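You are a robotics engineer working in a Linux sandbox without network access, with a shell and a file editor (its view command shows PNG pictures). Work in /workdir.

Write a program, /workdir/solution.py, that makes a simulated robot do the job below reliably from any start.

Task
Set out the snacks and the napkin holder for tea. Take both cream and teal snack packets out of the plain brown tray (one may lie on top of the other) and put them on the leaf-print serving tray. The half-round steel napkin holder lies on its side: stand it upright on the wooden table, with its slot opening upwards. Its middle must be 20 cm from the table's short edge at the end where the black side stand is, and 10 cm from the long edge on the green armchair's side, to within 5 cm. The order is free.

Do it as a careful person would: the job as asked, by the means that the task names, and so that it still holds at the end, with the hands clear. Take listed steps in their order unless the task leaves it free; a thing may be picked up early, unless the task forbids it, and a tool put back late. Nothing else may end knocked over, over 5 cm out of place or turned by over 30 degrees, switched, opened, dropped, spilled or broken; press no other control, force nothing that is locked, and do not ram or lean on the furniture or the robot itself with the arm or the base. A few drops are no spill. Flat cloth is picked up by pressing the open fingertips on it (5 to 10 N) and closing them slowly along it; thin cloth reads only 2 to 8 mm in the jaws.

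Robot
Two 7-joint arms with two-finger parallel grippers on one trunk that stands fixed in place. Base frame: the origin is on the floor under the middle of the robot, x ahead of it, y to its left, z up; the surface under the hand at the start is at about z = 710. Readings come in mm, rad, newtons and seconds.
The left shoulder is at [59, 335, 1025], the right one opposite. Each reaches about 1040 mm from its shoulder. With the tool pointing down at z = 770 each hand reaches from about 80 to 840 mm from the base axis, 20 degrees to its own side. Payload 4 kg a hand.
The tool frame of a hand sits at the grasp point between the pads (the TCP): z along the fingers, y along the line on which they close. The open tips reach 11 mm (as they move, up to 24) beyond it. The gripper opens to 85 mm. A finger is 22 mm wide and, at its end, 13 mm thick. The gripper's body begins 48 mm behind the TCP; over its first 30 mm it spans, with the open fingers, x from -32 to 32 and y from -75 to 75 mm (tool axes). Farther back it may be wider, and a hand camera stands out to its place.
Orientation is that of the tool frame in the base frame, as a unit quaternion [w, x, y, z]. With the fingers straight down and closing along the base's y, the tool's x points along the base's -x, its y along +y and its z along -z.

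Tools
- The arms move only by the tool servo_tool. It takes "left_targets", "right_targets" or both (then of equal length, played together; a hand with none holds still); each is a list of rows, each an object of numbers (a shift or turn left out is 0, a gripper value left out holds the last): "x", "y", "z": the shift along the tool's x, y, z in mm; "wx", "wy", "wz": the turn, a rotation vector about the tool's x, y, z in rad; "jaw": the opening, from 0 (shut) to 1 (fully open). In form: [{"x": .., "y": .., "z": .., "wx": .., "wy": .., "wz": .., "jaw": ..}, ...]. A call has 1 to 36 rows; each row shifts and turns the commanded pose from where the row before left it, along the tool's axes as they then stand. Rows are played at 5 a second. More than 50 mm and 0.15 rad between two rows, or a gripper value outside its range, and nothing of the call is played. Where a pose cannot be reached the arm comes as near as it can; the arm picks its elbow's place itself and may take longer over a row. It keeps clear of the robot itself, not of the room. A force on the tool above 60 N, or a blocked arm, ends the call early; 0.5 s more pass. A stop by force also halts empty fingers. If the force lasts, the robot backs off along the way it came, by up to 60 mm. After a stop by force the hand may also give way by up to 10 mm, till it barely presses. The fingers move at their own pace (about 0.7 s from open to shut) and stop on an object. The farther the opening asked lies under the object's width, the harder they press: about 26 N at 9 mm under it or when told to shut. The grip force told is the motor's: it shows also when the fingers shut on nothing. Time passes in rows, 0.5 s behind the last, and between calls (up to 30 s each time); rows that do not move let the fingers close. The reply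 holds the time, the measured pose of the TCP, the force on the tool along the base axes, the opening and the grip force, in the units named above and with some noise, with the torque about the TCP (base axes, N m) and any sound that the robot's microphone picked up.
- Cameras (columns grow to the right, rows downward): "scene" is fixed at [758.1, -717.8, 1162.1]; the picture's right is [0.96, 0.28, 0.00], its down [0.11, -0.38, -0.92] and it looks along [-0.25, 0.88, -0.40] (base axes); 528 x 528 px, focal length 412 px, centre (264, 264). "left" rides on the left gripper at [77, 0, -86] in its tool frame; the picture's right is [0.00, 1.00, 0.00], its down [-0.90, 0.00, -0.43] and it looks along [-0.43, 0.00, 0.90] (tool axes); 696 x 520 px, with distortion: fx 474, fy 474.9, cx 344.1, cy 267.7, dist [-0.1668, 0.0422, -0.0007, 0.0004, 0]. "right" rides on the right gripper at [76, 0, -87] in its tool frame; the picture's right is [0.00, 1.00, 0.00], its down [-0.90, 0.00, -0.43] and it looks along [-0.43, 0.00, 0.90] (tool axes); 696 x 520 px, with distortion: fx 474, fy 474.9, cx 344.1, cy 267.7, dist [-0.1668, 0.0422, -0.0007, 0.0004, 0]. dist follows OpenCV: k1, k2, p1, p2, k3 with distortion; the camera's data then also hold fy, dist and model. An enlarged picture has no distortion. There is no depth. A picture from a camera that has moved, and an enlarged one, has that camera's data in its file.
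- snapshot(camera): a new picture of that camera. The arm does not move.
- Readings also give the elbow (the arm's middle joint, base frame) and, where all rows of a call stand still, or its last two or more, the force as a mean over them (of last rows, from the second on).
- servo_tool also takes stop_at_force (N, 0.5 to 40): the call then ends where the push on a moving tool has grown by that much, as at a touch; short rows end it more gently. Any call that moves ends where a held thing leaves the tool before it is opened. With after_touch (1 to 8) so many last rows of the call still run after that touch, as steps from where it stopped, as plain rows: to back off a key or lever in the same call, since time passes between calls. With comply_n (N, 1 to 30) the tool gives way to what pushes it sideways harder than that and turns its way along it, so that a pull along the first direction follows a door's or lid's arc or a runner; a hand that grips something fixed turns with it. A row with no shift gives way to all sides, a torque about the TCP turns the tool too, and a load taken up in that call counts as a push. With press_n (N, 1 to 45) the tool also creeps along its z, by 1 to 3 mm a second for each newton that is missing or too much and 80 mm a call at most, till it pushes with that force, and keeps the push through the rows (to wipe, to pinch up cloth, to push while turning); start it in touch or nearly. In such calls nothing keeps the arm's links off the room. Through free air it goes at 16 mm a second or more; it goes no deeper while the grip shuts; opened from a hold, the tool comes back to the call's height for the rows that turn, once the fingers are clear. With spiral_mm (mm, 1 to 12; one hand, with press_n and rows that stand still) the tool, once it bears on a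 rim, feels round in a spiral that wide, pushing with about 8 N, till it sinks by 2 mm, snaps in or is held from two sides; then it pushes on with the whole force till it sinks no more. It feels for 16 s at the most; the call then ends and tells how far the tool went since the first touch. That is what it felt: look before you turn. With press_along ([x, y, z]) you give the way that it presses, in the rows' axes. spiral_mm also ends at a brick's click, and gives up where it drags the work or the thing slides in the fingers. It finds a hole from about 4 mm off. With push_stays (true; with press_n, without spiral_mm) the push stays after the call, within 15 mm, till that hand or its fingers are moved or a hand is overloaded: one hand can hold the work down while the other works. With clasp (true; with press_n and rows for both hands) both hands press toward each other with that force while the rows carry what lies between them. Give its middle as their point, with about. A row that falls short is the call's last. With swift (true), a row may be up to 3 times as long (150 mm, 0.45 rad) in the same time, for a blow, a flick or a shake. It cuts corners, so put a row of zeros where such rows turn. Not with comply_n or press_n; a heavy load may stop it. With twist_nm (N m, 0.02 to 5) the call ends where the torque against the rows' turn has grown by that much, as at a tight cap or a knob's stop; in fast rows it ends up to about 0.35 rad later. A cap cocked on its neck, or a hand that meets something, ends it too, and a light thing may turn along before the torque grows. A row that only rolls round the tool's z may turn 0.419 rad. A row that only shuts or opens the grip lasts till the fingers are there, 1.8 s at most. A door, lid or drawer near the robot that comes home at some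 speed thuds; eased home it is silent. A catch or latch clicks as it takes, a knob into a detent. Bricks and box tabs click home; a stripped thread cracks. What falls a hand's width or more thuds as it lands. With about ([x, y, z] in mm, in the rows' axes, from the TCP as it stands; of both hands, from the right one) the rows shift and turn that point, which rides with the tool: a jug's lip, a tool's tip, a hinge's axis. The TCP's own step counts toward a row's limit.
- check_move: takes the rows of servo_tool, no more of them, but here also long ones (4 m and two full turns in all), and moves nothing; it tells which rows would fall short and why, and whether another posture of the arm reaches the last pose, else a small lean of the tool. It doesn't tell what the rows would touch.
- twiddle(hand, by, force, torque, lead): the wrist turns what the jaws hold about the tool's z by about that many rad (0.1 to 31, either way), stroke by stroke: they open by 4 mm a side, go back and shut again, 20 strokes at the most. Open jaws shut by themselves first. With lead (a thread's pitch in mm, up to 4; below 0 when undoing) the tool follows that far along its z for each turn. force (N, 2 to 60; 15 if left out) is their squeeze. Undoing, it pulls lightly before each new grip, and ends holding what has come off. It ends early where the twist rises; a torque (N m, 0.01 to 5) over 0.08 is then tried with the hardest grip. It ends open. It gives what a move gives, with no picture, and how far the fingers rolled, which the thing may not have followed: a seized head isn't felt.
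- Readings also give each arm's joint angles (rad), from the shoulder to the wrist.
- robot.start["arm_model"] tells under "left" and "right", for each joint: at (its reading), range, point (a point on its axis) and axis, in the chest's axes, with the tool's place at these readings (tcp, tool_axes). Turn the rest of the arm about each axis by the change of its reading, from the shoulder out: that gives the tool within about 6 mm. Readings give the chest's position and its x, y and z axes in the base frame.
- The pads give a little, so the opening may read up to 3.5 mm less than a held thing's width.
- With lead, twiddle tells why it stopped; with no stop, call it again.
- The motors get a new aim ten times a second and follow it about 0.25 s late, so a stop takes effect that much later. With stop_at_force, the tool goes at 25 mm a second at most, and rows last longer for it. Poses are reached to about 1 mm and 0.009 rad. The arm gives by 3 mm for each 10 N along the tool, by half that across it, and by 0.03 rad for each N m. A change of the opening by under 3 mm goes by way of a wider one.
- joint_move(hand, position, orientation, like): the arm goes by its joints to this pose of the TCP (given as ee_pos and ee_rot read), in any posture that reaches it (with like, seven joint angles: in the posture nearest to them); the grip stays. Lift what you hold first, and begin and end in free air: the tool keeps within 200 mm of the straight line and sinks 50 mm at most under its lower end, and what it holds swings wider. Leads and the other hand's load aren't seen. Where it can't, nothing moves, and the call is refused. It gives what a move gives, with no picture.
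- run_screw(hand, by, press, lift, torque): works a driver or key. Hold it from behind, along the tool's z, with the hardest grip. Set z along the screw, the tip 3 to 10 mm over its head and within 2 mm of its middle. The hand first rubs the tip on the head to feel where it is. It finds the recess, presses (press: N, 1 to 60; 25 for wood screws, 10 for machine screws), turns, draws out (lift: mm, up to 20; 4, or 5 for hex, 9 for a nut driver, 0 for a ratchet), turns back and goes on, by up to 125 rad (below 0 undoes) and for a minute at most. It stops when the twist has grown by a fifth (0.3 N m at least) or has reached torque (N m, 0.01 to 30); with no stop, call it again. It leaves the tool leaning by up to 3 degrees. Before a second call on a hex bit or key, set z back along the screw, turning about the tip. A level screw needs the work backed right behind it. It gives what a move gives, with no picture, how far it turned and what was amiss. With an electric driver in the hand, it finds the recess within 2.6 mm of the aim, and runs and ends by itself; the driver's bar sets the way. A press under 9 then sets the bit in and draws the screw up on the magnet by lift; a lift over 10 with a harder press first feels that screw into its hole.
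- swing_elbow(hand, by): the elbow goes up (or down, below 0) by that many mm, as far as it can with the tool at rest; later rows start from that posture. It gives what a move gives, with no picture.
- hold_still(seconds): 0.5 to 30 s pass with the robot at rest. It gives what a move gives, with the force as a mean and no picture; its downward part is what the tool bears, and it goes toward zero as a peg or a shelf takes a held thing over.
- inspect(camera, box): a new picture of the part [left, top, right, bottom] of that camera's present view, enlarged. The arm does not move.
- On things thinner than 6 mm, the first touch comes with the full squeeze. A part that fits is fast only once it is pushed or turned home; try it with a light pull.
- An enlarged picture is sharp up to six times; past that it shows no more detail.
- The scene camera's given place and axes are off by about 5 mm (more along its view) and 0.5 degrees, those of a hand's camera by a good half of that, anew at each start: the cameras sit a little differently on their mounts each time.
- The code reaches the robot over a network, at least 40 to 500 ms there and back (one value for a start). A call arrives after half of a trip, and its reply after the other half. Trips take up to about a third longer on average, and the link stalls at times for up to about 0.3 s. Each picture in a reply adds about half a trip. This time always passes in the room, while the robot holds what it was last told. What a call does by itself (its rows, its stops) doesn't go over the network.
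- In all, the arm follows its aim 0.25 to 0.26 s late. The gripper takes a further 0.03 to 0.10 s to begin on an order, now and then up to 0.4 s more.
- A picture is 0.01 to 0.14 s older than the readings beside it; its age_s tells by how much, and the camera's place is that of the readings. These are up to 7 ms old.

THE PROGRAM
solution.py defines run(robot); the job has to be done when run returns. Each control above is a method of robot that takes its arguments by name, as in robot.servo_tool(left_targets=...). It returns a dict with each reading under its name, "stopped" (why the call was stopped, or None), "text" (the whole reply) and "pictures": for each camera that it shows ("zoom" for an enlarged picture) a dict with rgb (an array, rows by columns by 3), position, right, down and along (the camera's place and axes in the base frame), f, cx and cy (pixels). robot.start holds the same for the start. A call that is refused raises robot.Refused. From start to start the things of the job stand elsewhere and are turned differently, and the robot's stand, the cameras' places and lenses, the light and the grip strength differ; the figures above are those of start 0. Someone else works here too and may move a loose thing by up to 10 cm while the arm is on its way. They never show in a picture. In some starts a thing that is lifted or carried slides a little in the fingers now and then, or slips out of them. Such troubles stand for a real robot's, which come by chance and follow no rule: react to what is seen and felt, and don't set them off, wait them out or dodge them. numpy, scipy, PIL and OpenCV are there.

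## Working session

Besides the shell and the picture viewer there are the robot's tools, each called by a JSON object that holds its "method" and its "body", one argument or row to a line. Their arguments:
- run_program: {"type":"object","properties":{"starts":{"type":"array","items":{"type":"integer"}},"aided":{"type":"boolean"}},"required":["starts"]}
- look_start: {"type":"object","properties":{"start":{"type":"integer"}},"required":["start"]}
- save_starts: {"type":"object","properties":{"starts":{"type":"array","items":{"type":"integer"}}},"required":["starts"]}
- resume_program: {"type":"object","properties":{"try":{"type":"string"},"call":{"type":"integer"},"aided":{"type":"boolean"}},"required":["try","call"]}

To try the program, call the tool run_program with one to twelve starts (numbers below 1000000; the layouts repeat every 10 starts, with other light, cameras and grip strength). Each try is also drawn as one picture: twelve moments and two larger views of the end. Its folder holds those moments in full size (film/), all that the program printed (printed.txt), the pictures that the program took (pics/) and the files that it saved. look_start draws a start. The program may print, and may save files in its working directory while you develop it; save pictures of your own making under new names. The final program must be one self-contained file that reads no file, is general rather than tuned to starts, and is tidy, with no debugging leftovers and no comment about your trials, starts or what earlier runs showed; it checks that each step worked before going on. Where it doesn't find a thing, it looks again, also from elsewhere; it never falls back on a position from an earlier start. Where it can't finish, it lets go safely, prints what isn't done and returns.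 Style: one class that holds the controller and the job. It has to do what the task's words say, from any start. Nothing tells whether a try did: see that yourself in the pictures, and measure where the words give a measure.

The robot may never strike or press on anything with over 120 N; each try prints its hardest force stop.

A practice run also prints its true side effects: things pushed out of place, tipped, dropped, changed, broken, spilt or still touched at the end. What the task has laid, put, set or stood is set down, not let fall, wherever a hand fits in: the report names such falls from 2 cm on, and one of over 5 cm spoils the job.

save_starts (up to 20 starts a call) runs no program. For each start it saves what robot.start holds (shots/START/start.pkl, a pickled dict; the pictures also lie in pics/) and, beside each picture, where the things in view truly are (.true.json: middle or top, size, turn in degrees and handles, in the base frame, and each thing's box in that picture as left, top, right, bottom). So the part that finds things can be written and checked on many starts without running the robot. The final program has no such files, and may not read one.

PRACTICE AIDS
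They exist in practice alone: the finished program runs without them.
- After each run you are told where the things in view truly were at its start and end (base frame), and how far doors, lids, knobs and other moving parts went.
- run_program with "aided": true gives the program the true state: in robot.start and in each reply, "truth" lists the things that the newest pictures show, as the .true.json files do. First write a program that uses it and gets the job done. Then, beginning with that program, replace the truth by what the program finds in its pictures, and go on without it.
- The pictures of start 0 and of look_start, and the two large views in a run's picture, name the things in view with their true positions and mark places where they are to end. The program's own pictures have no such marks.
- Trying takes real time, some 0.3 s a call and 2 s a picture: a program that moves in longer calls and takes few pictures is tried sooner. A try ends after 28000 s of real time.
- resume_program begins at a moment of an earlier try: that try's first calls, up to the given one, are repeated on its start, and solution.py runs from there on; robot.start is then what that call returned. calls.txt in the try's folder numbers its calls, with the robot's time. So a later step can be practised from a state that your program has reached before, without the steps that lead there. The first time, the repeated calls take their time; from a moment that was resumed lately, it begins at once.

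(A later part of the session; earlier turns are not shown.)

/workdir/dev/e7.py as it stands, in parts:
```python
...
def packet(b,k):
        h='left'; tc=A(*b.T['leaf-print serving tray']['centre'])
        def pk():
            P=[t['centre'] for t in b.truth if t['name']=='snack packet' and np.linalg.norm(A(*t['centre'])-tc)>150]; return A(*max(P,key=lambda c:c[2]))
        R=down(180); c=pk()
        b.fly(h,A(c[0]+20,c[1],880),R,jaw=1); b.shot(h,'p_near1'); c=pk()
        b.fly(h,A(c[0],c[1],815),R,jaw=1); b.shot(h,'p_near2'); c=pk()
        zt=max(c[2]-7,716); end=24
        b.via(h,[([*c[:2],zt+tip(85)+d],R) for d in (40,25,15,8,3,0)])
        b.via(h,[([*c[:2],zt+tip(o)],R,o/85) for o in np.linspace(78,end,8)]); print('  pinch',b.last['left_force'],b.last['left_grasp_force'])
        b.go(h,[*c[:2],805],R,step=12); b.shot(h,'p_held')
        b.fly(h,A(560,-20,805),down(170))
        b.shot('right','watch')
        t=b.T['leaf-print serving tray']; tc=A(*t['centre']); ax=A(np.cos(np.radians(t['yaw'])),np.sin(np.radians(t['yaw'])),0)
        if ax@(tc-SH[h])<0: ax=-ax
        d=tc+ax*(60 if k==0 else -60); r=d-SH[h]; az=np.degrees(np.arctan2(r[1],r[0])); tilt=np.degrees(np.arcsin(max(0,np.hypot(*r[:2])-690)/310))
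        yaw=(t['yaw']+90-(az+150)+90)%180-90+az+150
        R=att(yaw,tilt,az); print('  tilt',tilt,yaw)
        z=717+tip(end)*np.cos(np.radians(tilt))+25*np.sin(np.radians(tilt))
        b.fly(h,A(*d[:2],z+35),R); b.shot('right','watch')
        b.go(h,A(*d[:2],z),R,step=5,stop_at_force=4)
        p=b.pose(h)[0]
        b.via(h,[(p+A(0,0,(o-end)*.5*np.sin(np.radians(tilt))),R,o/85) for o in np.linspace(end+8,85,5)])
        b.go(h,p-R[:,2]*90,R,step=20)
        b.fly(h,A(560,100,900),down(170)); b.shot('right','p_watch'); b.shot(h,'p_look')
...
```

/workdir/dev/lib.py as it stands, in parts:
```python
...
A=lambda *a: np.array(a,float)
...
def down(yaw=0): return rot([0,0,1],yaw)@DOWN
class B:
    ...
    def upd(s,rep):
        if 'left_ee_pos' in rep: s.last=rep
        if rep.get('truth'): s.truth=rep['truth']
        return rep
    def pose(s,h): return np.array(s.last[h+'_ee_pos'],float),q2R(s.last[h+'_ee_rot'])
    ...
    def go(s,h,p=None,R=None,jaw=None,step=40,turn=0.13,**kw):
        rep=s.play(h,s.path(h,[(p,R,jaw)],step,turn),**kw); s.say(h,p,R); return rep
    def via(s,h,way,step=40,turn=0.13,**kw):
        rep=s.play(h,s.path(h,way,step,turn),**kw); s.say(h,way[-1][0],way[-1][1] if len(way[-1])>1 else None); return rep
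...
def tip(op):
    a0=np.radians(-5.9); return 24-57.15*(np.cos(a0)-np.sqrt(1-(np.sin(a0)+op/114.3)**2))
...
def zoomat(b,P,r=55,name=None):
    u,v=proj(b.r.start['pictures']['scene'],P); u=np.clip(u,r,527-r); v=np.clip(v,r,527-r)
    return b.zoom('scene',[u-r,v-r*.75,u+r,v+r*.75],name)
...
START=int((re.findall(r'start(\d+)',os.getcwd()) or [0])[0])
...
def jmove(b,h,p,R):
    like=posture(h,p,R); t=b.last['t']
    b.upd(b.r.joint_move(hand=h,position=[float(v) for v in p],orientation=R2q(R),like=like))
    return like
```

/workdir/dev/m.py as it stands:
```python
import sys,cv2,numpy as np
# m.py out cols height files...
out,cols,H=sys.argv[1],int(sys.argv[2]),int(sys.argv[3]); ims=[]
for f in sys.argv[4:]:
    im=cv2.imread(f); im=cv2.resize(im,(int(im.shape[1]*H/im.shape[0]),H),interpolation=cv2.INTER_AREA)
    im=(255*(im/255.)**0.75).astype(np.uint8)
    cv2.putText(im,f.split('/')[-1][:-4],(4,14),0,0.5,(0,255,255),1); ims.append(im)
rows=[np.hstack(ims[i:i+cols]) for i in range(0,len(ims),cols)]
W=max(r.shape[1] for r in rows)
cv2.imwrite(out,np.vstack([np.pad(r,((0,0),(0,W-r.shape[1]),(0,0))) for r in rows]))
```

View /workdir/dev/v.png

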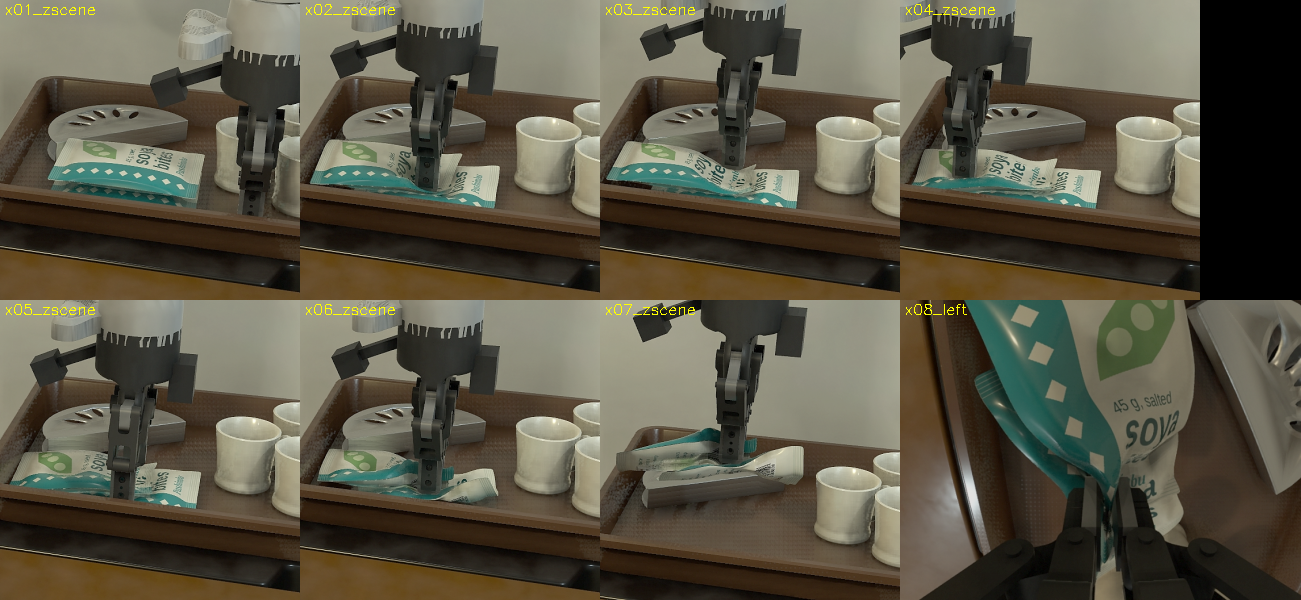

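```bash
cd /workdir; grep -v '^ *T' runs/004_start0/printed.txt | cut -c1-150 | sed 's/err.*rot [0-9.]*//' ; for s in 25 26 27 29 30 32 33 34; do grep -v jm runs/010_start$s/log.txt | sed 's/F\[[^]]*\]//g' | tr '\n' ' '; echo; done; head -30 runs/010_start24/calls.txt | cut -c1-200
```

```text
/workdir/runs/004_start0 ['.link', 'solution.py', 'printed.txt', 'pics']
t2.5 right [ 450.8 -501.3 1000.3]  F[0.2, 0.6, -0.7] M[-0.04, 0.05, 0.02] op 85.2 g 0.1 el [141.7, -553.0, 1369.6]
t4.5 left [662.5 176.8 799.8]  F[0.5, 0.1, -0.8] M[0.02, 0.04, -0.01] op 85.3 g 0.1 el [430.1, 350.1, 1226.7]
t7.3 left [660.2 178.5 749.2]  F[0.0, -0.7, 0.6] M[0.14, 0.13, 0.04] op 86.4 g 0.1 el [440.3, 348.5, 1203.0]
t11.3 left [661.6 178.3 758.3]  F[0.6, -0.4, 0.3] M[-0.1, -0.19, -0.25] op 45.1 g 1.8 el [437.4, 351.1, 1211.1]
t13.4 left [659.9 177.9 819.9]  F[-0.3, -0.5, -0.7] M[-0.02, -0.1, -0.07] op 45.4 g 0.6 el [425.5, 346.9, 1235.3]
t17.1 left [530.2 -85.2 818.5]  F[0.4, 0.0, 0.0] M[-0.22, 0.1, -0.09] op 45.4 g 0.4 el [461.2, 217.2, 1078.6]
t18.0 left [528.3 -88.  816.5]  F[1.0, 0.9, -1.0] M[-0.24, 0.14, -0.13] op 45.4 g 0.7 el [464.8, 213.5, 1056.4]
t19.1 left [524.4 -93.2 808.5]  F[-0.3, 0.4, -1.2] M[-0.22, 0.11, -0.1] op 45.4 g 0.7 el [463.4, 208.0, 1040.5]
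t19.9 left [523.1 -93.3 807.7]  F[0.3, -0.1, -1.2] M[-0.2, 0.11, -0.12] op 45.4 g 1.2 el [463.3, 210.2, 1053.4]
t22.6 left [659.6 176.7 800.9]  F[0.0, -0.9, 0.6] M[-0.17, 0.06, 0.05] op 85.3 g 0.0 el [472.7, 422.0, 1046.7]
t26.2 left [663.2 179.8 730.1]  F[-0.4, -1.4, 4.6] M[-0.31, -0.09, -0.08] op 85.3 g 0.1 el [468.7, 425.6, 1003.1]
t39.0 left [661.7 178.9 739.7]  F[-0.8, 1.9, 7.1] M[-0.16, 0.18, 0.09] op 46.0 g 2.1 el [471.8, 424.4, 1014.8]
STOP stopped in row 8 (left hand): the held thing left the tool; the commanded pose is now the measured one
t41.3 left [660.3 176.2 789.2]  F[0.0, 0.3, 0.9] M[0.01, 0.05, -0.03] op 45.3 g 0.0 el [474.3, 416.1, 1044.2]
t44.9 left [ 376.7 -147.1  819.6]  F[-0.7, -0.6, -0.1] M[-0.01, -0.01, -0.01] op 45.3 g 0.0 el [438.5, 154.2, 1078.9]
t47.7 left [ 374.1 -147.4  736.5]  F[-0.8, 0.2, 0.5] M[0.0, 0.01, 0.0] op 45.3 g 0.0 el [447.2, 160.7, 1025.9]
t49.7 left [ 376.8 -146.6  739.5]  F[-0.2, 0.5, 0.0] M[-0.03, 0.04, 0.0] op 85.2 g 0.0 el [445.7, 159.9, 1026.7]
t51.3 left [ 374.6 -146.4  830.8]  F[0.2, -0.3, 0.3] M[0.06, -0.05, 0.03] op 85.2 g 0.1 el [440.8, 154.5, 1081.5]
VAR -1 50 0 [611. 178. 742.] down  M0.28 op86 g0.1 | pinch  M0.26 op49 g1.6 | lift  M0.33 op48 g1.6 [784, 722]      carry  M0.29 op52 g0.0 stopped in row 5 (left hand): the held thing left the tool;  | open  M0.06 op85 g0.1 | up  M0.09 op85 g0.0 [array([ 11., -27., 793.])] STUCK 
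VAR -1 40 0 [661. 228. 742.] down  M0.43 op85 g0.0 | pinch  M0.34 op39 g2.6 | lift  M0.38 op38 g0.9 [780, 721]      carry  M0.28 op38 g0.6  | open  M0.47 op86 g0.1 | up  M0.10 op85 g0.0 [array([ -2., -20., 802.])] STUCK 
VAR -1 32 0 [661. 178. 742.] down  M0.24 op85 g0.0 | pinch  M0.31 op31 g3.5 | lift  M0.22 op30 g1.0 [782, 722]      carry  M0.09 op30 g1.1  | open  M0.10 op86 g0.4 | up  M0.15 op86 g0.0 [array([ 17.,  28., 818.])] STUCK 
VAR -5 50 0 [611. 228. 742.] down  M0.17 op85 g0.1 | pinch  M0.21 op51 g2.3 | lift  M0.12 op50 g2.0 [790, 721]      carry  M0.33 op50 g0.2  | open  M0.33 op86 g0.1 | up  M0.30 op84 g0.2 [array([ -1.,  -3., 840.])] STUCK 
VAR -5 40 0 [661. 178. 742.] down  M0.57 op84 g0.0 | pinch  M0.38 op39 g3.3 | lift  M0.37 op45 g2.5 [793, 722]      carry  M0.03 op40 g0.0 stopped in row 9 (left hand): the held thing left the tool;  | open  M0.24 op85 g0.1 | up  M0.32 op85 g0.0 [array([ -4., -37., 803.])] STUCK 
VAR -8 60 0 [611. 228. 742.] down  M0.15 op86 g0.2 | pinch  M0.26 op61 g0.7 | lift  M0.25 op60 g0.0 [745, 721] stopped in row 4 (left hand): the held thing left the tool;  1 [628. 168. 786.] down  M0.24 op86 g0.2 | pinch  M0.23 op60 g0.0 | lift  M0.23 op60 g0.0 [768, 721]      carry  M0.25 op60 g0.0  | open  M0.24 op68 g0.1 | up  M0.28 op68 g0.0 [array([ -9.,   4., 746.])]  
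VAR -8 50 0 [661. 178. 742.] down  M0.07 op86 g0.1 | pinch  M0.46 op49 g2.8 | lift  M0.42 op49 g0.9 [793, 721]      carry  M0.50 op49 g1.6  | open  M0.28 op85 g0.2 | up  M0.19 op85 g0.1 [array([ -2., -17., 822.])] STUCK 
VAR -8 40 0 [661. 178. 742.] down  M0.23 op85 g0.0 | pinch  M0.41 op40 g2.1 | lift  M0.24 op39 g1.6 [791, 722]      carry  M0.19 op39 g1.3  | open  M0.22 op85 g0.0 | up  M0.21 op85 g0.0 [array([  5., -26., 821.])] STUCK 
1 6.5 s joint_move
2 15.3 s joint_move
3 15.3 s snapshot
4 17.4 s servo_tool
5 18.9 s servo_tool
6 19.0 s snapshot
7 21.0 s servo_tool
8 22.6 s servo_tool
9 24.3 s servo_tool
10 24.4 s snapshot
11 27.0 s servo_tool
12 28.8 s servo_tool
13 30.6 s servo_tool
14 32.5 s servo_tool
15 32.6 s snapshot
```

```bash
cd /workdir; cat > dev/ex.py <<'EOF'
class J(B):
    def say(s,*a): pass
    def play(s,h,rows,**kw):
        for i in range(0,len(rows),36):
            rep=s.upd(s.r.servo_tool(**{h+'_targets':rows[i:i+36]},**kw))
            if rep['stopped']:
                s.P('[STOP '+('left' if 'left the' in rep['stopped'] else rep['stopped'][25:60])+']',end=' '); break
        return rep
    def P(s,*a,**k): print(*a,file=s.log,flush=True,**k)
    def rep(s,tag,h='left'):
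        L=s.last; s.P(f"{tag} Fz{L[h+'_force'][2]:.1f} M{np.linalg.norm(L[h+'_moment']):.2f} o{L[h+'_opening']:.0f} g{L[h+'_grasp_force']}",end=' | ')
    def shot(s,c,name):
        rep=s.upd(s.r.snapshot(camera=c)); p=dict(rep['pictures'][c]); p['truth']=rep.get('truth'); p['tcp']=s.pose(c) if c!='scene' else None; p['op']=rep.get(c+'_opening')
        s.n+=1; pickle.dump(p,open(f'x{s.n:02d}_{name}.pkl','wb')); cv2.imwrite(f'x{s.n:02d}_{name}.png',p['rgb'][:,:,::-1])
        return [A(*t['centre']) for t in s.truth if t['name']=='snack packet']
EOF
cat > dev/e9.py <<'EOF'
# (yaw, offset xy of TCP, opening, depth of tip under centre, end, step)
VAR=[(0,(0,0),66,3,15,3),(0,(0,0),56,3,15,3),(0,(0,0),44,3,12,3),(0,(0,0),56,-2,12,3),
     (90,(0,0),85,3,20,3),(90,(0,0),60,3,15,3),
     (0,(0,-25),60,4,12,3),(0,(0,-32),46,4,10,3),
     (45,(45,-28),85,4,10,3),(0,(0,0),85,5,25,0.6),
     (90,(45,0),56,4,10,3),(0,(0,0),56,8,15,3)]
def run(robot):
    b=J(robot); h='left'; yaw,off,op,dz,end,step=V=VAR[START%12]; b.log=open('log.txt','w')
    b.P('VAR',START,V)
    R=down(yaw)
    b.go('right',[450,-400,1020])
    for k in range(2):
        b.go(h,[640,200,900],R,jaw=op/85)
        c=max([c for c in b.shot(h,'p_near') if c[1]>80],key=lambda c:c[2]); xy=c[:2]+off
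        b.P(' ',c,end=' ')
        zt=max(c[2]-dz,716)
        b.via(h,[([*xy,800],R),([*xy,c[2]+13+tip(op)],R)])
        b.go(h,[*xy,zt+tip(op)],R,step=step); b.rep('down')
        if k==0: zoomat(b,[*xy,745],45,'down')
        b.via(h,[([*xy,zt+tip(o)],R,o/85) for o in np.linspace(op-4,end,int((op-end)/4))]); b.rep('pinch')
        b.go(h,[*xy,815],R,step=12); b.rep('lift'); q=b.shot(h,'p_held'); b.P([int(x[2]) for x in q])
        if k==0: zoomat(b,[*xy,775],45,'held')
        if max(x[2] for x in q)<762: continue
        d=A(620,-20-110*k,0)
        b.via(h,[(A(*d[:2],815),R),(A(*d[:2],770),R)],step=30); b.P('     ',end=''); b.rep('carry')
        z=714+tip(end)
        b.go(h,A(*d[:2],z),R,step=6)
        b.via(h,[(A(*d[:2],z),R,o/85) for o in np.linspace(end+8,min(op+10,85),4)]); b.rep('open')
        b.go(h,A(*d[:2],830),R,step=15); q=b.shot(h,'p_put'); b.rep('up')
        b.P([(x-d).round().astype(int).tolist() for x in q if x[1]<80 or x[2]>760], 'STUCK' if max(x[2] for x in q)>760 else 'ok')
        if max(x[2] for x in q)>760: break
EOF
cat > dev/mk.sh <<'EOF'
#!/bin/sh
cat /workdir/dev/lib.py /workdir/dev/ex.py /workdir/dev/$1.py > /workdir/solution.py
EOF
dev/mk.sh e9
```

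```text
(no output)
```

{"method": "run_program", "body": {
  "starts": [36,37,38,39,40,41,42,43,44,45,46,47],
  "aided": true
}}

```text
start 36: the program ran to its end; ended at 46 s after 27 calls; force stops 0; side effects: none; picture: runs/011_start36/film.png
truly, at the start (base frame, mm): snack packet middle [661.0, 228.0, 742.0], turned 89.0 degrees; serving tray top [366.0, -337.0, 713.0], turned -96.0 degrees; snack packet middle [661.0, 227.0, 723.0], turned 90.0 degrees; napkin holder middle [621.0, 354.0, 725.0], turned 39.0 degrees; leaf-print serving tray middle [366.0, -337.0, 718.0], turned -96.0 degrees; brown tray middle [722.0, 281.0, 731.0], turned -90.0 degrees; tea cup middle [776.0, 283.0, 743.0], turned 10.0 degrees; placemat middle [708.0, -475.0, 710.0]; tea cup middle [824.0, 255.0, 743.0], turned 80.0 degrees; tea cup middle [820.0, 328.0, 743.0], turned -92.0 degrees
truly, at the end (base frame, mm): snack packet middle [616.0, -23.0, 719.0]; serving tray top [366.0, -337.0, 713.0], turned -96.0 degrees; snack packet middle [620.0, -132.0, 720.0]; napkin holder middle [621.0, 354.0, 725.0], turned 39.0 degrees; leaf-print serving tray middle [366.0, -337.0, 718.0], turned -96.0 degrees; placemat middle [708.0, -475.0, 710.0]; brown tray middle [722.0, 281.0, 731.0], turned -90.0 degrees; tea cup middle [824.0, 255.0, 743.0], turned 80.0 degrees; tea cup middle [776.0, 283.0, 743.0], turned 10.0 degrees

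start 37: the program ran to its end; ended at 51 s after 27 calls; force stops 0; side effects: none; picture: runs/011_start37/film.png
truly, at the start (base frame, mm): snack packet middle [661.0, 178.0, 742.0], turned 89.0 degrees; serving tray top [437.0, -159.0, 713.0], turned 89.0 degrees; snack packet middle [661.0, 177.0, 723.0], turned 90.0 degrees; napkin holder middle [621.0, 304.0, 725.0], turned 39.0 degrees; leaf-print serving tray middle [437.0, -159.0, 718.0], turned 89.0 degrees; brown tray middle [722.0, 230.0, 731.0], turned -90.0 degrees; tea cup middle [776.0, 232.0, 743.0], turned 10.0 degrees
truly, at the end (base frame, mm): snack packet middle [618.0, -35.0, 719.0]; serving tray top [437.0, -159.0, 713.0], turned 89.0 degrees; snack packet middle [620.0, -147.0, 718.0]; napkin holder middle [621.0, 304.0, 725.0], turned 39.0 degrees; table top [751.0, -720.0, 710.0], turned -90.0 degrees; leaf-print serving tray middle [437.0, -159.0, 718.0], turned 89.0 degrees; brown tray middle [722.0, 230.0, 731.0], turned -90.0 degrees; tea cup middle [824.0, 205.0, 743.0], turned 80.0 degrees; tea cup middle [776.0, 232.0, 743.0], turned 10.0 degrees; placemat middle [707.0, -525.0, 710.0]

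start 38: the program ran to its end; ended at 40 s after 22 calls; force stops 0; side effects: none; picture: runs/011_start38/film.png
truly, at the start (base frame, mm): snack packet middle [611.0, 228.0, 742.0], turned 89.0 degrees; serving tray top [390.0, -161.0, 713.0], turned 88.0 degrees; snack packet middle [611.0, 227.0, 723.0], turned 90.0 degrees; napkin holder middle [571.0, 354.0, 725.0], turned 39.0 degrees; brown tray middle [672.0, 280.0, 731.0], turned -90.0 degrees; tea cup middle [726.0, 282.0, 743.0], turned 10.0 degrees; leaf-print serving tray middle [390.0, -161.0, 718.0], turned 88.0 degrees; tea cup middle [770.0, 327.0, 743.0], turned -92.0 degrees; tea cup middle [774.0, 255.0, 743.0], turned 80.0 degrees; tea cup middle [816.0, 301.0, 743.0], turned 87.0 degrees
truly, at the end (base frame, mm): snack packet middle [618.0, 166.0, 746.0]; serving tray top [390.0, -161.0, 713.0], turned 88.0 degrees; snack packet middle [611.0, 226.0, 721.0]; napkin holder middle [571.0, 353.0, 725.0], turned 39.0 degrees; table top [701.0, -670.0, 710.0], turned -90.0 degrees; brown tray middle [672.0, 280.0, 731.0], turned -90.0 degrees; tea cup middle [726.0, 282.0, 743.0], turned 10.0 degrees; tea cup middle [774.0, 255.0, 743.0], turned 80.0 degrees; tea cup middle [770.0, 327.0, 743.0], turned -92.0 degrees; tea cup middle [815.0, 301.0, 743.0], turned 87.0 degrees; placemat middle [657.0, -475.0, 710.0]; leaf-print serving tray middle [390.0, -161.0, 718.0], turned 88.0 degrees

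start 39: the program ran to its end; ended at 40 s after 22 calls; force stops 0; side effects: snack packet tipped; picture: runs/011_start39/film.png
truly, at the start (base frame, mm): snack packet middle [611.0, 228.0, 742.0], turned 89.0 degrees; serving tray top [342.0, -347.0, 713.0], turned -78.0 degrees; snack packet middle [611.0, 227.0, 723.0], turned 90.0 degrees; napkin holder middle [571.0, 354.0, 725.0], turned 39.0 degrees; placemat middle [657.0, -475.0, 710.0]; leaf-print serving tray middle [342.0, -347.0, 718.0], turned -78.0 degrees; brown tray middle [672.0, 280.0, 731.0], turned -90.0 degrees; tea cup middle [726.0, 282.0, 743.0], turned 10.0 degrees; tea cup middle [774.0, 255.0, 743.0], turned 80.0 degrees; tea cup middle [770.0, 327.0, 743.0], turned -92.0 degrees; tea cup middle [816.0, 301.0, 743.0], turned 87.0 degrees
truly, at the end (base frame, mm): snack packet middle [605.0, 75.0, 738.0]; serving tray top [342.0, -347.0, 713.0], turned -78.0 degrees; snack packet middle [603.0, 199.0, 721.0]; napkin holder middle [559.0, 326.0, 725.0], turned 41.0 degrees; table top [701.0, -670.0, 710.0], turned -90.0 degrees; brown tray middle [662.0, 255.0, 731.0], turned -88.0 degrees; tea cup middle [716.0, 259.0, 743.0], turned 12.0 degrees; tea cup middle [765.0, 234.0, 743.0], turned 82.0 degrees; tea cup middle [759.0, 306.0, 743.0], turned -90.0 degrees; tea cup middle [805.0, 281.0, 743.0], turned 89.0 degrees; leaf-print serving tray middle [342.0, -347.0, 718.0], turned -78.0 degrees; placemat middle [657.0, -475.0, 710.0]

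start 40: the program ran to its end; ended at 62 s after 27 calls; force stops 0; side effects: none; picture: runs/011_start40/film.png
truly, at the start (base frame, mm): snack packet middle [661.0, 178.0, 742.0], turned 89.0 degrees; serving tray top [436.0, -147.0, 713.0], turned -179.0 degrees; snack packet middle [661.0, 177.0, 723.0], turned 90.0 degrees; napkin holder middle [621.0, 304.0, 725.0], turned 39.0 degrees; table top [751.0, -720.0, 710.0], turned -90.0 degrees; leaf-print serving tray middle [436.0, -147.0, 718.0], turned -179.0 degrees; brown tray middle [722.0, 230.0, 731.0], turned -90.0 degrees; tea cup middle [776.0, 232.0, 743.0], turned 10.0 degrees; tea cup middle [820.0, 277.0, 743.0], turned -92.0 degrees; tea cup middle [824.0, 205.0, 743.0], turned 80.0 degrees; tea cup middle [866.0, 251.0, 743.0], turned 87.0 degrees
truly, at the end (base frame, mm): snack packet middle [616.0, -18.0, 720.0]; serving tray top [427.0, -147.0, 713.0], turned -178.0 degrees; snack packet middle [608.0, -120.0, 730.0]; napkin holder middle [621.0, 304.0, 725.0], turned 39.0 degrees; table top [751.0, -720.0, 710.0], turned -90.0 degrees; leaf-print serving tray middle [427.0, -147.0, 718.0], turned -178.0 degrees; brown tray middle [722.0, 230.0, 731.0], turned -90.0 degrees; tea cup middle [824.0, 205.0, 743.0], turned 80.0 degrees; tea cup middle [776.0, 232.0, 743.0], turned 10.0 degrees; placemat middle [707.0, -525.0, 710.0]

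start 41: the program ran to its end; ended at 60 s after 27 calls; force stops 0; side effects: none; picture: runs/011_start41/film.png
truly, at the start (base frame, mm): snack packet middle [611.0, 178.0, 742.0], turned 89.0 degrees; serving tray top [326.0, -312.0, 713.0], turned -80.0 degrees; snack packet middle [611.0, 177.0, 723.0], turned 90.0 degrees; napkin holder middle [571.0, 304.0, 725.0], turned 39.0 degrees; leaf-print serving tray middle [326.0, -312.0, 718.0], turned -80.0 degrees; brown tray middle [672.0, 230.0, 731.0], turned -90.0 degrees; placemat middle [657.0, -525.0, 710.0]; tea cup middle [726.0, 232.0, 743.0], turned 10.0 degrees; tea cup middle [774.0, 205.0, 743.0], turned 80.0 degrees; tea cup middle [770.0, 277.0, 743.0], turned -92.0 degrees
truly, at the end (base frame, mm): snack packet middle [604.0, -18.0, 720.0]; serving tray top [326.0, -312.0, 713.0], turned -80.0 degrees; snack packet middle [600.0, -128.0, 717.0]; napkin holder middle [571.0, 304.0, 725.0], turned 39.0 degrees; table top [701.0, -720.0, 710.0], turned -90.0 degrees; leaf-print serving tray middle [326.0, -312.0, 718.0], turned -80.0 degrees; tea cup middle [774.0, 205.0, 743.0], turned 80.0 degrees; brown tray middle [672.0, 230.0, 731.0], turned -90.0 degrees; tea cup middle [726.0, 232.0, 743.0], turned 10.0 degrees; placemat middle [657.0, -525.0, 710.0]; tea cup middle [816.0, 251.0, 743.0], turned 87.0 degrees

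start 42: the program ran to its end; ended at 37 s after 27 calls; force stops 0; side effects: snack packet was dropped, not set down; snack packet was let fall 6 cm into its place; snack packet was let fall 3 cm into its place; picture: runs/011_start42/film.png
truly, at the start (base frame, mm): snack packet middle [611.0, 228.0, 742.0], turned 89.0 degrees; serving tray top [380.0, -209.0, 713.0], turned 82.0 degrees; snack packet middle [611.0, 227.0, 723.0], turned 90.0 degrees; napkin holder middle [571.0, 354.0, 725.0], turned 39.0 degrees; brown tray middle [672.0, 280.0, 731.0], turned -90.0 degrees; tea cup middle [726.0, 282.0, 743.0], turned 10.0 degrees; tea cup middle [770.0, 327.0, 743.0], turned -92.0 degrees; tea cup middle [774.0, 255.0, 743.0], turned 80.0 degrees; leaf-print serving tray middle [380.0, -209.0, 718.0], turned 82.0 degrees; tea cup middle [816.0, 301.0, 743.0], turned 87.0 degrees
truly, at the end (base frame, mm): snack packet middle [611.0, 12.0, 719.0]; serving tray top [380.0, -209.0, 713.0], turned 82.0 degrees; snack packet middle [610.0, 3.0, 736.0]; napkin holder middle [571.0, 354.0, 725.0], turned 39.0 degrees; table top [701.0, -670.0, 710.0], turned -90.0 degrees; brown tray middle [672.0, 280.0, 731.0], turned -90.0 degrees; tea cup middle [774.0, 255.0, 743.0], turned 80.0 degrees; tea cup middle [726.0, 282.0, 743.0], turned 10.0 degrees; leaf-print serving tray middle [380.0, -209.0, 718.0], turned 82.0 degrees; tea cup middle [816.0, 301.0, 743.0], turned 87.0 degrees; tea cup middle [770.0, 327.0, 743.0], turned -92.0 degrees; placemat middle [657.0, -475.0, 710.0]

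start 43: the program ran to its end; ended at 28 s after 17 calls; force stops 0; side effects: none; picture: runs/011_start43/film.png
truly, at the start (base frame, mm): snack packet middle [661.0, 178.0, 742.0], turned 89.0 degrees; serving tray top [544.0, -134.0, 713.0], turned -177.0 degrees; snack packet middle [661.0, 177.0, 723.0], turned 90.0 degrees; napkin holder middle [621.0, 304.0, 725.0], turned 39.0 degrees; leaf-print serving tray middle [544.0, -134.0, 718.0], turned -177.0 degrees; brown tray middle [722.0, 231.0, 731.0], turned -90.0 degrees; tea cup middle [776.0, 233.0, 743.0], turned 10.0 degrees; tea cup middle [820.0, 278.0, 743.0], turned -92.0 degrees; tea cup middle [824.0, 205.0, 743.0], turned 80.0 degrees; tea cup middle [865.0, 251.0, 743.0], turned 87.0 degrees
truly, at the end (base frame, mm): snack packet middle [667.0, 145.0, 735.0]; serving tray top [544.0, -134.0, 713.0], turned -177.0 degrees; snack packet middle [661.0, 174.0, 722.0]; napkin holder middle [621.0, 304.0, 725.0], turned 39.0 degrees; table top [751.0, -720.0, 710.0], turned -90.0 degrees; brown tray middle [722.0, 230.0, 731.0], turned -90.0 degrees; tea cup middle [776.0, 232.0, 743.0], turned 10.0 degrees; tea cup middle [824.0, 205.0, 743.0], turned 80.0 degrees; tea cup middle [820.0, 277.0, 743.0], turned -92.0 degrees; tea cup middle [866.0, 251.0, 743.0], turned 87.0 degrees; leaf-print serving tray middle [544.0, -134.0, 718.0], turned -177.0 degrees; placemat middle [708.0, -525.0, 710.0]

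start 44: the program ran to its end; ended at 32 s after 17 calls; force stops 0; side effects: none; picture: runs/011_start44/film.png
truly, at the start (base frame, mm): snack packet middle [661.0, 178.0, 742.0], turned 89.0 degrees; serving tray top [399.0, -288.0, 713.0], turned -75.0 degrees; snack packet middle [661.0, 177.0, 723.0], turned 90.0 degrees; napkin holder middle [621.0, 304.0, 725.0], turned 39.0 degrees; table top [751.0, -720.0, 710.0], turned -90.0 degrees; leaf-print serving tray middle [399.0, -288.0, 718.0], turned -75.0 degrees; brown tray middle [722.0, 230.0, 731.0], turned -90.0 degrees; tea cup middle [776.0, 232.0, 743.0], turned 10.0 degrees; tea cup middle [824.0, 205.0, 743.0], turned 80.0 degrees; tea cup middle [820.0, 277.0, 743.0], turned -92.0 degrees
truly, at the end (base frame, mm): snack packet middle [652.0, 195.0, 739.0]; serving tray top [399.0, -288.0, 713.0], turned -75.0 degrees; snack packet middle [644.0, 204.0, 721.0]; napkin holder middle [605.0, 340.0, 725.0], turned 36.0 degrees; table top [751.0, -720.0, 710.0], turned -90.0 degrees; tea cup middle [799.0, 234.0, 743.0], turned 77.0 degrees; tea cup middle [753.0, 264.0, 743.0], turned 7.0 degrees; brown tray middle [698.0, 266.0, 731.0], turned -93.0 degrees; tea cup middle [843.0, 278.0, 743.0], turned 84.0 degrees; tea cup middle [799.0, 307.0, 743.0], turned -95.0 degrees; leaf-print serving tray middle [399.0, -288.0, 718.0], turned -75.0 degrees; placemat middle [707.0, -525.0, 710.0]

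start 45: the program ran to its end; ended at 33 s after 15 calls; force stops 0; side effects: snack packet is still touched; picture: runs/011_start45/film.png
truly, at the start (base frame, mm): snack packet middle [611.0, 178.0, 742.0], turned 89.0 degrees; serving tray top [315.0, -451.0, 713.0], turned -90.0 degrees; snack packet middle [611.0, 177.0, 723.0], turned 90.0 degrees; napkin holder middle [571.0, 304.0, 725.0], turned 39.0 degrees; table top [701.0, -720.0, 710.0], turned -90.0 degrees; brown tray middle [672.0, 230.0, 731.0], turned -90.0 degrees; placemat middle [657.0, -525.0, 710.0]; tea cup middle [726.0, 232.0, 743.0], turned 10.0 degrees; leaf-print serving tray middle [315.0, -451.0, 718.0], turned -90.0 degrees; tea cup middle [774.0, 205.0, 743.0], turned 80.0 degrees; tea cup middle [770.0, 277.0, 743.0], turned -92.0 degrees; tea cup middle [816.0, 251.0, 743.0], turned 87.0 degrees
truly, at the end (base frame, mm): snack packet middle [620.0, -47.0, 821.0]; serving tray top [315.0, -451.0, 713.0], turned -90.0 degrees; snack packet middle [611.0, 178.0, 722.0]; napkin holder middle [571.0, 304.0, 725.0], turned 39.0 degrees; table top [701.0, -720.0, 710.0], turned -90.0 degrees; brown tray middle [672.0, 230.0, 731.0], turned -90.0 degrees; tea cup middle [774.0, 205.0, 743.0], turned 80.0 degrees; tea cup middle [726.0, 232.0, 743.0], turned 10.0 degrees; leaf-print serving tray middle [315.0, -451.0, 718.0], turned -90.0 degrees; tea cup middle [816.0, 251.0, 743.0], turned 87.0 degrees; tea cup middle [770.0, 277.0, 743.0], turned -92.0 degrees; placemat middle [657.0, -525.0, 710.0]

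start 46: the program ran to its end; ended at 31 s after 17 calls; force stops 0; side effects: none; picture: runs/011_start46/film.png
truly, at the start (base frame, mm): snack packet middle [661.0, 228.0, 742.0], turned 89.0 degrees; serving tray top [366.0, -337.0, 713.0], turned -96.0 degrees; snack packet middle [661.0, 227.0, 723.0], turned 90.0 degrees; napkin holder middle [621.0, 354.0, 725.0], turned 39.0 degrees; brown tray middle [722.0, 280.0, 731.0], turned -90.0 degrees; tea cup middle [776.0, 282.0, 743.0], turned 10.0 degrees; leaf-print serving tray middle [366.0, -337.0, 718.0], turned -96.0 degrees; tea cup middle [824.0, 255.0, 743.0], turned 80.0 degrees; tea cup middle [820.0, 327.0, 743.0], turned -92.0 degrees; tea cup middle [866.0, 301.0, 743.0], turned 87.0 degrees
truly, at the end (base frame, mm): snack packet middle [697.0, 227.0, 735.0]; serving tray top [366.0, -337.0, 713.0], turned -96.0 degrees; snack packet middle [676.0, 226.0, 721.0]; napkin holder middle [622.0, 354.0, 725.0], turned 39.0 degrees; tea cup middle [779.0, 283.0, 743.0], turned 11.0 degrees; brown tray middle [722.0, 280.0, 731.0], turned -90.0 degrees; tea cup middle [824.0, 255.0, 743.0], turned 80.0 degrees; tea cup middle [820.0, 328.0, 743.0], turned -92.0 degrees; tea cup middle [866.0, 301.0, 743.0], turned 87.0 degrees; leaf-print serving tray middle [366.0, -337.0, 718.0], turned -96.0 degrees; placemat middle [707.0, -475.0, 710.0]

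start 47: the program ran to its end; ended at 50 s after 28 calls; force stops 0; side effects: snack packet was dropped, not set down; snack packet was dropped, not set down; snack packet was let fall 6 cm into its place; snack packet was let fall 5 cm into its place; picture: runs/011_start47/film.png
truly, at the start (base frame, mm): snack packet middle [661.0, 178.0, 742.0], turned 89.0 degrees; serving tray top [437.0, -159.0, 713.0], turned 89.0 degrees; snack packet middle [661.0, 177.0, 723.0], turned 90.0 degrees; napkin holder middle [621.0, 304.0, 725.0], turned 39.0 degrees; leaf-print serving tray middle [437.0, -159.0, 718.0], turned 89.0 degrees; brown tray middle [722.0, 230.0, 731.0], turned -90.0 degrees; tea cup middle [776.0, 232.0, 743.0], turned 10.0 degrees; tea cup middle [820.0, 277.0, 743.0], turned -92.0 degrees; tea cup middle [824.0, 205.0, 743.0], turned 80.0 degrees; tea cup middle [866.0, 251.0, 743.0], turned 87.0 degrees
truly, at the end (base frame, mm): snack packet middle [622.0, 17.0, 720.0]; serving tray top [437.0, -159.0, 713.0], turned 89.0 degrees; snack packet middle [681.0, 174.0, 722.0]; napkin holder middle [621.0, 304.0, 725.0], turned 39.0 degrees; table top [751.0, -720.0, 710.0], turned -90.0 degrees; brown tray middle [722.0, 230.0, 731.0], turned -90.0 degrees; tea cup middle [776.0, 232.0, 743.0], turned 10.0 degrees; tea cup middle [824.0, 205.0, 743.0], turned 80.0 degrees; leaf-print serving tray middle [437.0, -159.0, 718.0], turned 89.0 degrees; tea cup middle [865.0, 251.0, 743.0], turned 87.0 degrees; tea cup middle [820.0, 277.0, 743.0], turned -92.0 degrees; placemat middle [707.0, -525.0, 710.0]
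```

```bash
cd /workdir; cat runs/011_*/log.txt
```

```text
VAR 36 (0, (0, 0), 66, 3, 15, 3)
  [661. 228. 742.] down Fz-0.1 M0.03 o66 g0.2 | pinch Fz0.1 M0.04 o14 g3.4 | lift Fz0.6 M0.04 o13 g1.7 | [793, 722]
     carry Fz-0.6 M0.03 o13 g1.7 | open Fz-0.3 M0.04 o76 g0.0 | up Fz-0.6 M0.03 o76 g0.1 | [[-4, -3, 719]] ok
  [661. 227. 722.] down Fz3.2 M0.04 o66 g0.1 | pinch Fz0.7 M0.02 o8 g8.9 | lift Fz0.0 M0.02 o14 g0.7 | [719, 791]
     carry Fz-0.7 M0.01 o14 g1.0 | open Fz-0.7 M0.04 o77 g0.1 | up Fz0.2 M0.05 o77 g0.1 | [[-4, 107, 719], [0, -2, 720]] ok
VAR 37 (0, (0, 0), 56, 3, 15, 3)
  [661. 178. 742.] down Fz1.4 M0.02 o56 g0.3 | pinch Fz1.8 M0.03 o15 g3.1 | lift Fz-0.3 M0.01 o15 g2.0 | [792, 722]
     carry Fz-0.7 M0.03 o14 g2.5 | open Fz-1.0 M0.02 o66 g0.1 | up Fz0.9 M0.02 o66 g0.0 | [[-2, -15, 719]] ok
  [661. 177. 722.] down Fz1.8 M0.04 o57 g0.3 | pinch Fz3.4 M0.06 o15 g4.4 | lift Fz0.7 M0.02 o15 g3.9 | [719, 791]
     carry Fz0.0 M0.03 o15 g2.6 | open Fz0.3 M0.02 o66 g0.0 | up Fz0.1 M0.02 o66 g0.1 | [[-2, 95, 719], [0, -17, 718]] ok
VAR 38 (0, (0, 0), 44, 3, 12, 3)
  [611. 228. 742.] down Fz2.5 M0.01 o45 g0.1 | pinch Fz1.4 M0.02 o11 g4.0 | lift Fz0.5 M0.08 o10 g2.4 | [790, 721]
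[STOP left]      carry Fz-0.6 M0.20 o12 g0.1 | open Fz-0.2 M0.01 o54 g0.1 | up Fz-0.7 M0.04 o54 g0.1 | [] ok
  [616. 159. 751.] down Fz9.3 M0.26 o45 g1.7 | [STOP left] pinch Fz2.6 M0.05 o16 g0.1 | lift Fz-0.1 M0.04 o16 g0.1 | [746, 721]
VAR 39 (0, (0, 0), 56, -2, 12, 3)
  [611. 228. 742.] down Fz0.9 M0.04 o56 g0.6 | pinch Fz2.3 M0.02 o12 g2.8 | lift Fz-0.1 M0.03 o12 g2.4 | [791, 722]
[STOP left]      carry Fz-0.1 M0.23 o12 g0.1 | open Fz0.5 M0.05 o66 g0.1 | up Fz0.8 M0.01 o66 g0.1 | [] ok
  [611. 104. 740.] down Fz15.5 M0.45 o58 g4.8 | pinch Fz26.4 M0.46 o13 g5.5 | [STOP left] lift Fz0.5 M0.04 o11 g0.0 | [738, 721]
VAR 40 (90, (0, 0), 85, 3, 20, 3)
  [661. 178. 742.] down Fz1.2 M0.01 o85 g0.0 | pinch Fz1.2 M0.04 o20 g2.9 | lift Fz-0.9 M0.01 o20 g1.8 | [790, 722]
     carry Fz0.1 M0.05 o20 g1.7 | open Fz0.1 M0.05 o85 g0.0 | up Fz-0.6 M0.04 o85 g0.1 | [[-3, 2, 720]] ok
  [661. 177. 722.] down Fz1.9 M0.02 o85 g0.1 | pinch Fz1.8 M0.05 o21 g2.9 | lift Fz-1.9 M0.04 o20 g1.2 | [720, 790]
     carry Fz0.0 M0.05 o20 g0.9 | open Fz1.6 M0.06 o86 g0.5 | up Fz-0.3 M0.01 o85 g0.0 | [[-4, 112, 720], [-12, 10, 730]] ok
VAR 41 (90, (0, 0), 60, 3, 15, 3)
  [611. 178. 742.] down Fz2.6 M0.01 o60 g0.2 | pinch Fz2.0 M0.04 o15 g4.3 | lift Fz-0.1 M0.07 o15 g2.9 | [790, 722]
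     carry Fz-0.8 M0.03 o14 g2.2 | open Fz0.3 M0.05 o70 g0.0 | up Fz-1.0 M0.05 o71 g0.1 | [[-16, 2, 720]] ok
  [611. 177. 722.] down Fz5.0 M0.07 o61 g0.2 | pinch Fz5.9 M0.07 o16 g2.4 | lift Fz-1.3 M0.05 o16 g2.0 | [720, 781]
     carry Fz-0.2 M0.05 o16 g2.6 | open Fz0.5 M0.02 o70 g0.2 | up Fz-1.0 M0.02 o70 g0.0 | [[-16, 112, 720], [-20, 2, 717]] ok
VAR 42 (0, (0, -25), 60, 4, 12, 3)
  [611. 228. 742.] down Fz1.5 M0.06 o60 g0.7 | pinch Fz1.4 M0.05 o13 g3.9 | lift Fz0.1 M0.03 o12 g2.7 | [787, 721]
     carry Fz-1.4 M0.07 o12 g2.4 | open Fz-1.0 M0.04 o20 g0.1 | up Fz0.4 M0.01 o20 g0.0 | [[-9, 32, 719]] ok
  [610. 220. 721.] down Fz4.9 M0.16 o60 g0.8 | pinch Fz4.9 M0.10 o11 g2.5 | lift Fz-1.4 M0.02 o11 g0.9 | [719, 783]
     carry Fz-0.1 M0.04 o11 g1.3 | open Fz0.7 M0.01 o20 g0.1 | up Fz0.4 M0.02 o20 g0.1 | [[-9, 142, 719], [-10, 133, 736]] ok
VAR 43 (0, (0, -32), 46, 4, 10, 3)
  [661. 178. 742.] down Fz2.4 M0.04 o47 g0.4 | pinch Fz0.9 M0.01 o10 g1.7 | [STOP left] lift Fz0.1 M0.04 o9 g0.1 | [739, 722]
  [667. 157. 738.] down Fz4.3 M0.09 o46 g0.1 | pinch Fz0.8 M0.06 o10 g0.8 | lift Fz-0.7 M0.05 o10 g0.2 | [735, 722]
VAR 44 (45, (45, -28), 85, 4, 10, 3)
  [661. 178. 742.] down Fz2.1 M0.11 o85 g0.3 | pinch Fz1.3 M0.04 o10 g1.7 | lift Fz-0.1 M0.02 o10 g0.1 | [739, 721]
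  [680. 156. 739.] down Fz14.7 M0.72 o87 g2.9 | pinch Fz32.9 M0.52 o11 g2.0 | lift Fz-1.2 M0.07 o10 g0.0 | [739, 721]
VAR 45 (0, (0, 0), 85, 5, 25, 0.6)
  [611. 178. 742.] down Fz0.8 M0.20 o86 g0.1 | pinch Fz0.4 M0.27 o26 g5.1 | lift Fz-0.4 M0.34 o26 g3.6 | [795, 722]
     carry Fz0.3 M0.29 o26 g3.7 | open Fz-0.2 M0.36 o85 g0.1 | up Fz-0.6 M0.28 o85 g0.1 | [[0, -27, 821]] STUCK
VAR 46 (90, (45, 0), 56, 4, 10, 3)
  [661. 228. 742.] down Fz2.1 M0.10 o56 g0.2 | pinch Fz1.0 M0.04 o8 g0.8 | lift Fz-0.1 M0.03 o10 g0.0 | [737, 721]
  [681. 228. 737.] down Fz1.8 M0.06 o57 g0.2 | pinch Fz1.7 M0.07 o10 g0.2 | lift Fz-0.4 M0.03 o10 g0.0 | [735, 721]
VAR 47 (0, (0, 0), 56, 8, 15, 3)
  [661. 178. 742.] down Fz3.6 M0.02 o56 g0.2 | pinch Fz2.0 M0.03 o16 g5.0 | lift Fz0.0 M0.03 o15 g2.4 | [793, 722]
     carry Fz-0.3 M0.02 o14 g1.1 | open Fz0.0 M0.03 o22 g0.0 | up Fz0.6 M0.02 o22 g0.1 | [[2, 37, 720]] ok
  [660. 178. 722.] down Fz4.2 M0.05 o57 g0.5 | pinch Fz7.8 M0.03 o14 g2.5 | lift Fz-0.2 M0.05 o14 g1.9 | [720, 786]
[STOP left]      carry Fz-0.6 M0.21 o15 g0.1 | open Fz0.0 M0.04 o23 g0.2 | up Fz0.6 M0.02 o23 g0.1 | [[2, 147, 720]] ok
```

```bash
cd /workdir; R=runs/011_start; python dev/m.py dev/v.png 4 300 ${R}36/x02*.png ${R}36/x04*.png ${R}36/x03*.png ${R}36/x05*.png ${R}39/x02*.png ${R}39/x04*.png ${R}39/x03*.png ${R}39/x05*.png ${R}40/x02*.png ${R}40/x04*.png ${R}40/x03*.png ${R}40/x05*.png; cat ${R}39/calls.txt | head -16 | tr '\n' ';'
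```

```text
1 1.7 s servo_tool;2 3.4 s servo_tool;3 3.5 s snapshot;4 4.9 s servo_tool;5 6.3 s servo_tool;6 6.3 s inspect;7 16.7 s servo_tool;8 18.9 s servo_tool;9 18.9 s snapshot;10 19.1 s inspect;11 20.9 s servo_tool;12 26.4 s servo_tool;13 28.3 s servo_tool;14 30.3 s servo_tool;15 30.4 s snapshot;16 32.2 s servo_tool;
```

View /workdir/dev/v.png

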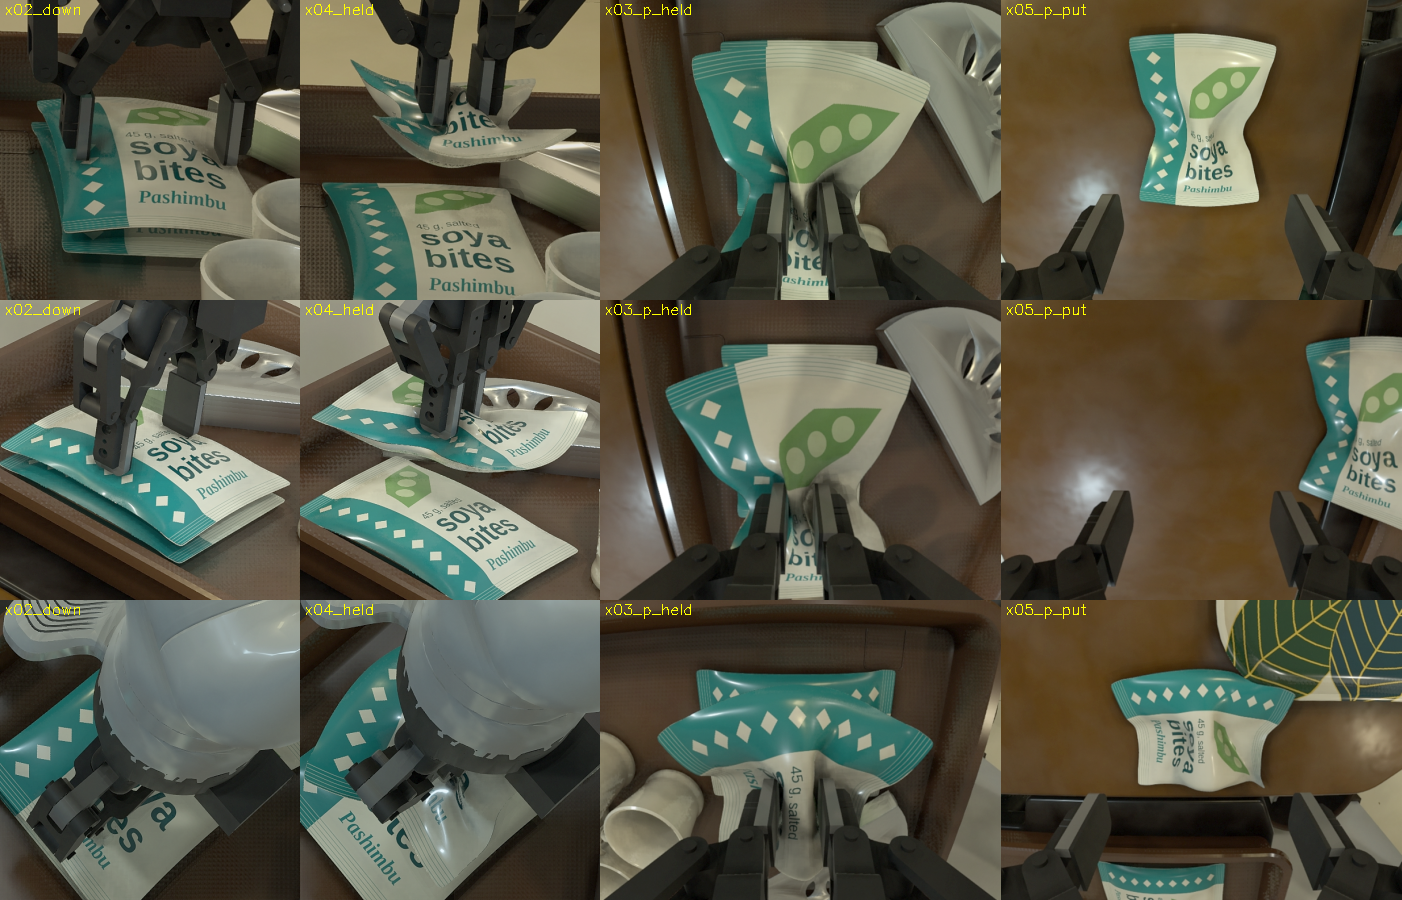

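```bash
cd /workdir; cat > dev/e10.py <<'EOF'
VAR=[(90,85,dz,end) for dz in (0,4,8) for end in (22,15,9)]+[(180,64,4,15),(180,64,4,9),(135,80,4,14)]
def run(robot):
    b=J(robot); h='left'; yaw,op,dz,end=V=VAR[START%12]; b.log=open('log.txt','w')
    b.P('VAR',START,V)
    R=down(yaw)
    b.go('right',[450,-450,1020])
    jmove(b,h,[620,200,900],R)
    for k in range(2):
        b.go(h,[620,200,900],R,jaw=op/85)
        c=max([c for c in b.shot(h,'p_near') if c[1]>80],key=lambda c:c[2]); xy=c[:2]
        b.P(' ',c,end=' ')
        zt=max(c[2]-dz,716)
        b.via(h,[([*xy,800],R),([*xy,c[2]+13+tip(op)],R)])
        b.go(h,[*xy,zt+tip(op)],R,step=4); b.rep('down')
        b.via(h,[([*xy,zt+tip(o)],R,o/85) for o in np.linspace(op-7,end,int((op-end)/7))]); b.rep('pinch')
        b.go(h,[*xy,810],R,step=15); b.rep('lift'); q=b.shot(h,'p_held'); b.P([int(x[2]) for x in q],b.last['t'])
        if k==0: zoomat(b,[*xy,775],45,'held')
        if max(x[2] for x in q)<762: continue
        d=A(620,-20-120*k,0); b.P('     ',end='')
        for leg in range(4):
            r=b.via(h,[(A(600,-60,810),R),(A(*xy,810),R)],step=45); b.P(b.last['left_grasp_force'],end=' ')
            if r['stopped']: break
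        if r['stopped']: b.P('SLIP',b.last['t'],b.shot(h,'p_slip')); continue
        q=b.shot(h,'p_held'); b.P([int(x[2]) for x in q],end=' ')
        b.via(h,[(A(*d[:2],810),R),(A(*d[:2],770),R)],step=30); b.rep('carry')
        z=722+tip(end)
        b.go(h,A(*d[:2],z),R,step=8); b.rep('low')
        b.via(h,[(A(*d[:2],z),R,o/85) for o in np.linspace(end+12,60,3)]); b.rep('open')
        b.go(h,A(*d[:2],830),R,step=20); q=b.shot(h,'p_put'); b.rep('up')
        b.P([(x-d).round().astype(int).tolist() for x in q if abs(x[1]-d[1])<60 or x[2]>760], 'STUCK' if max(x[2] for x in q)>760 else 'ok')
        if max(x[2] for x in q)>760: break
EOF
dev/mk.sh e10
```

```text
(no output)
```

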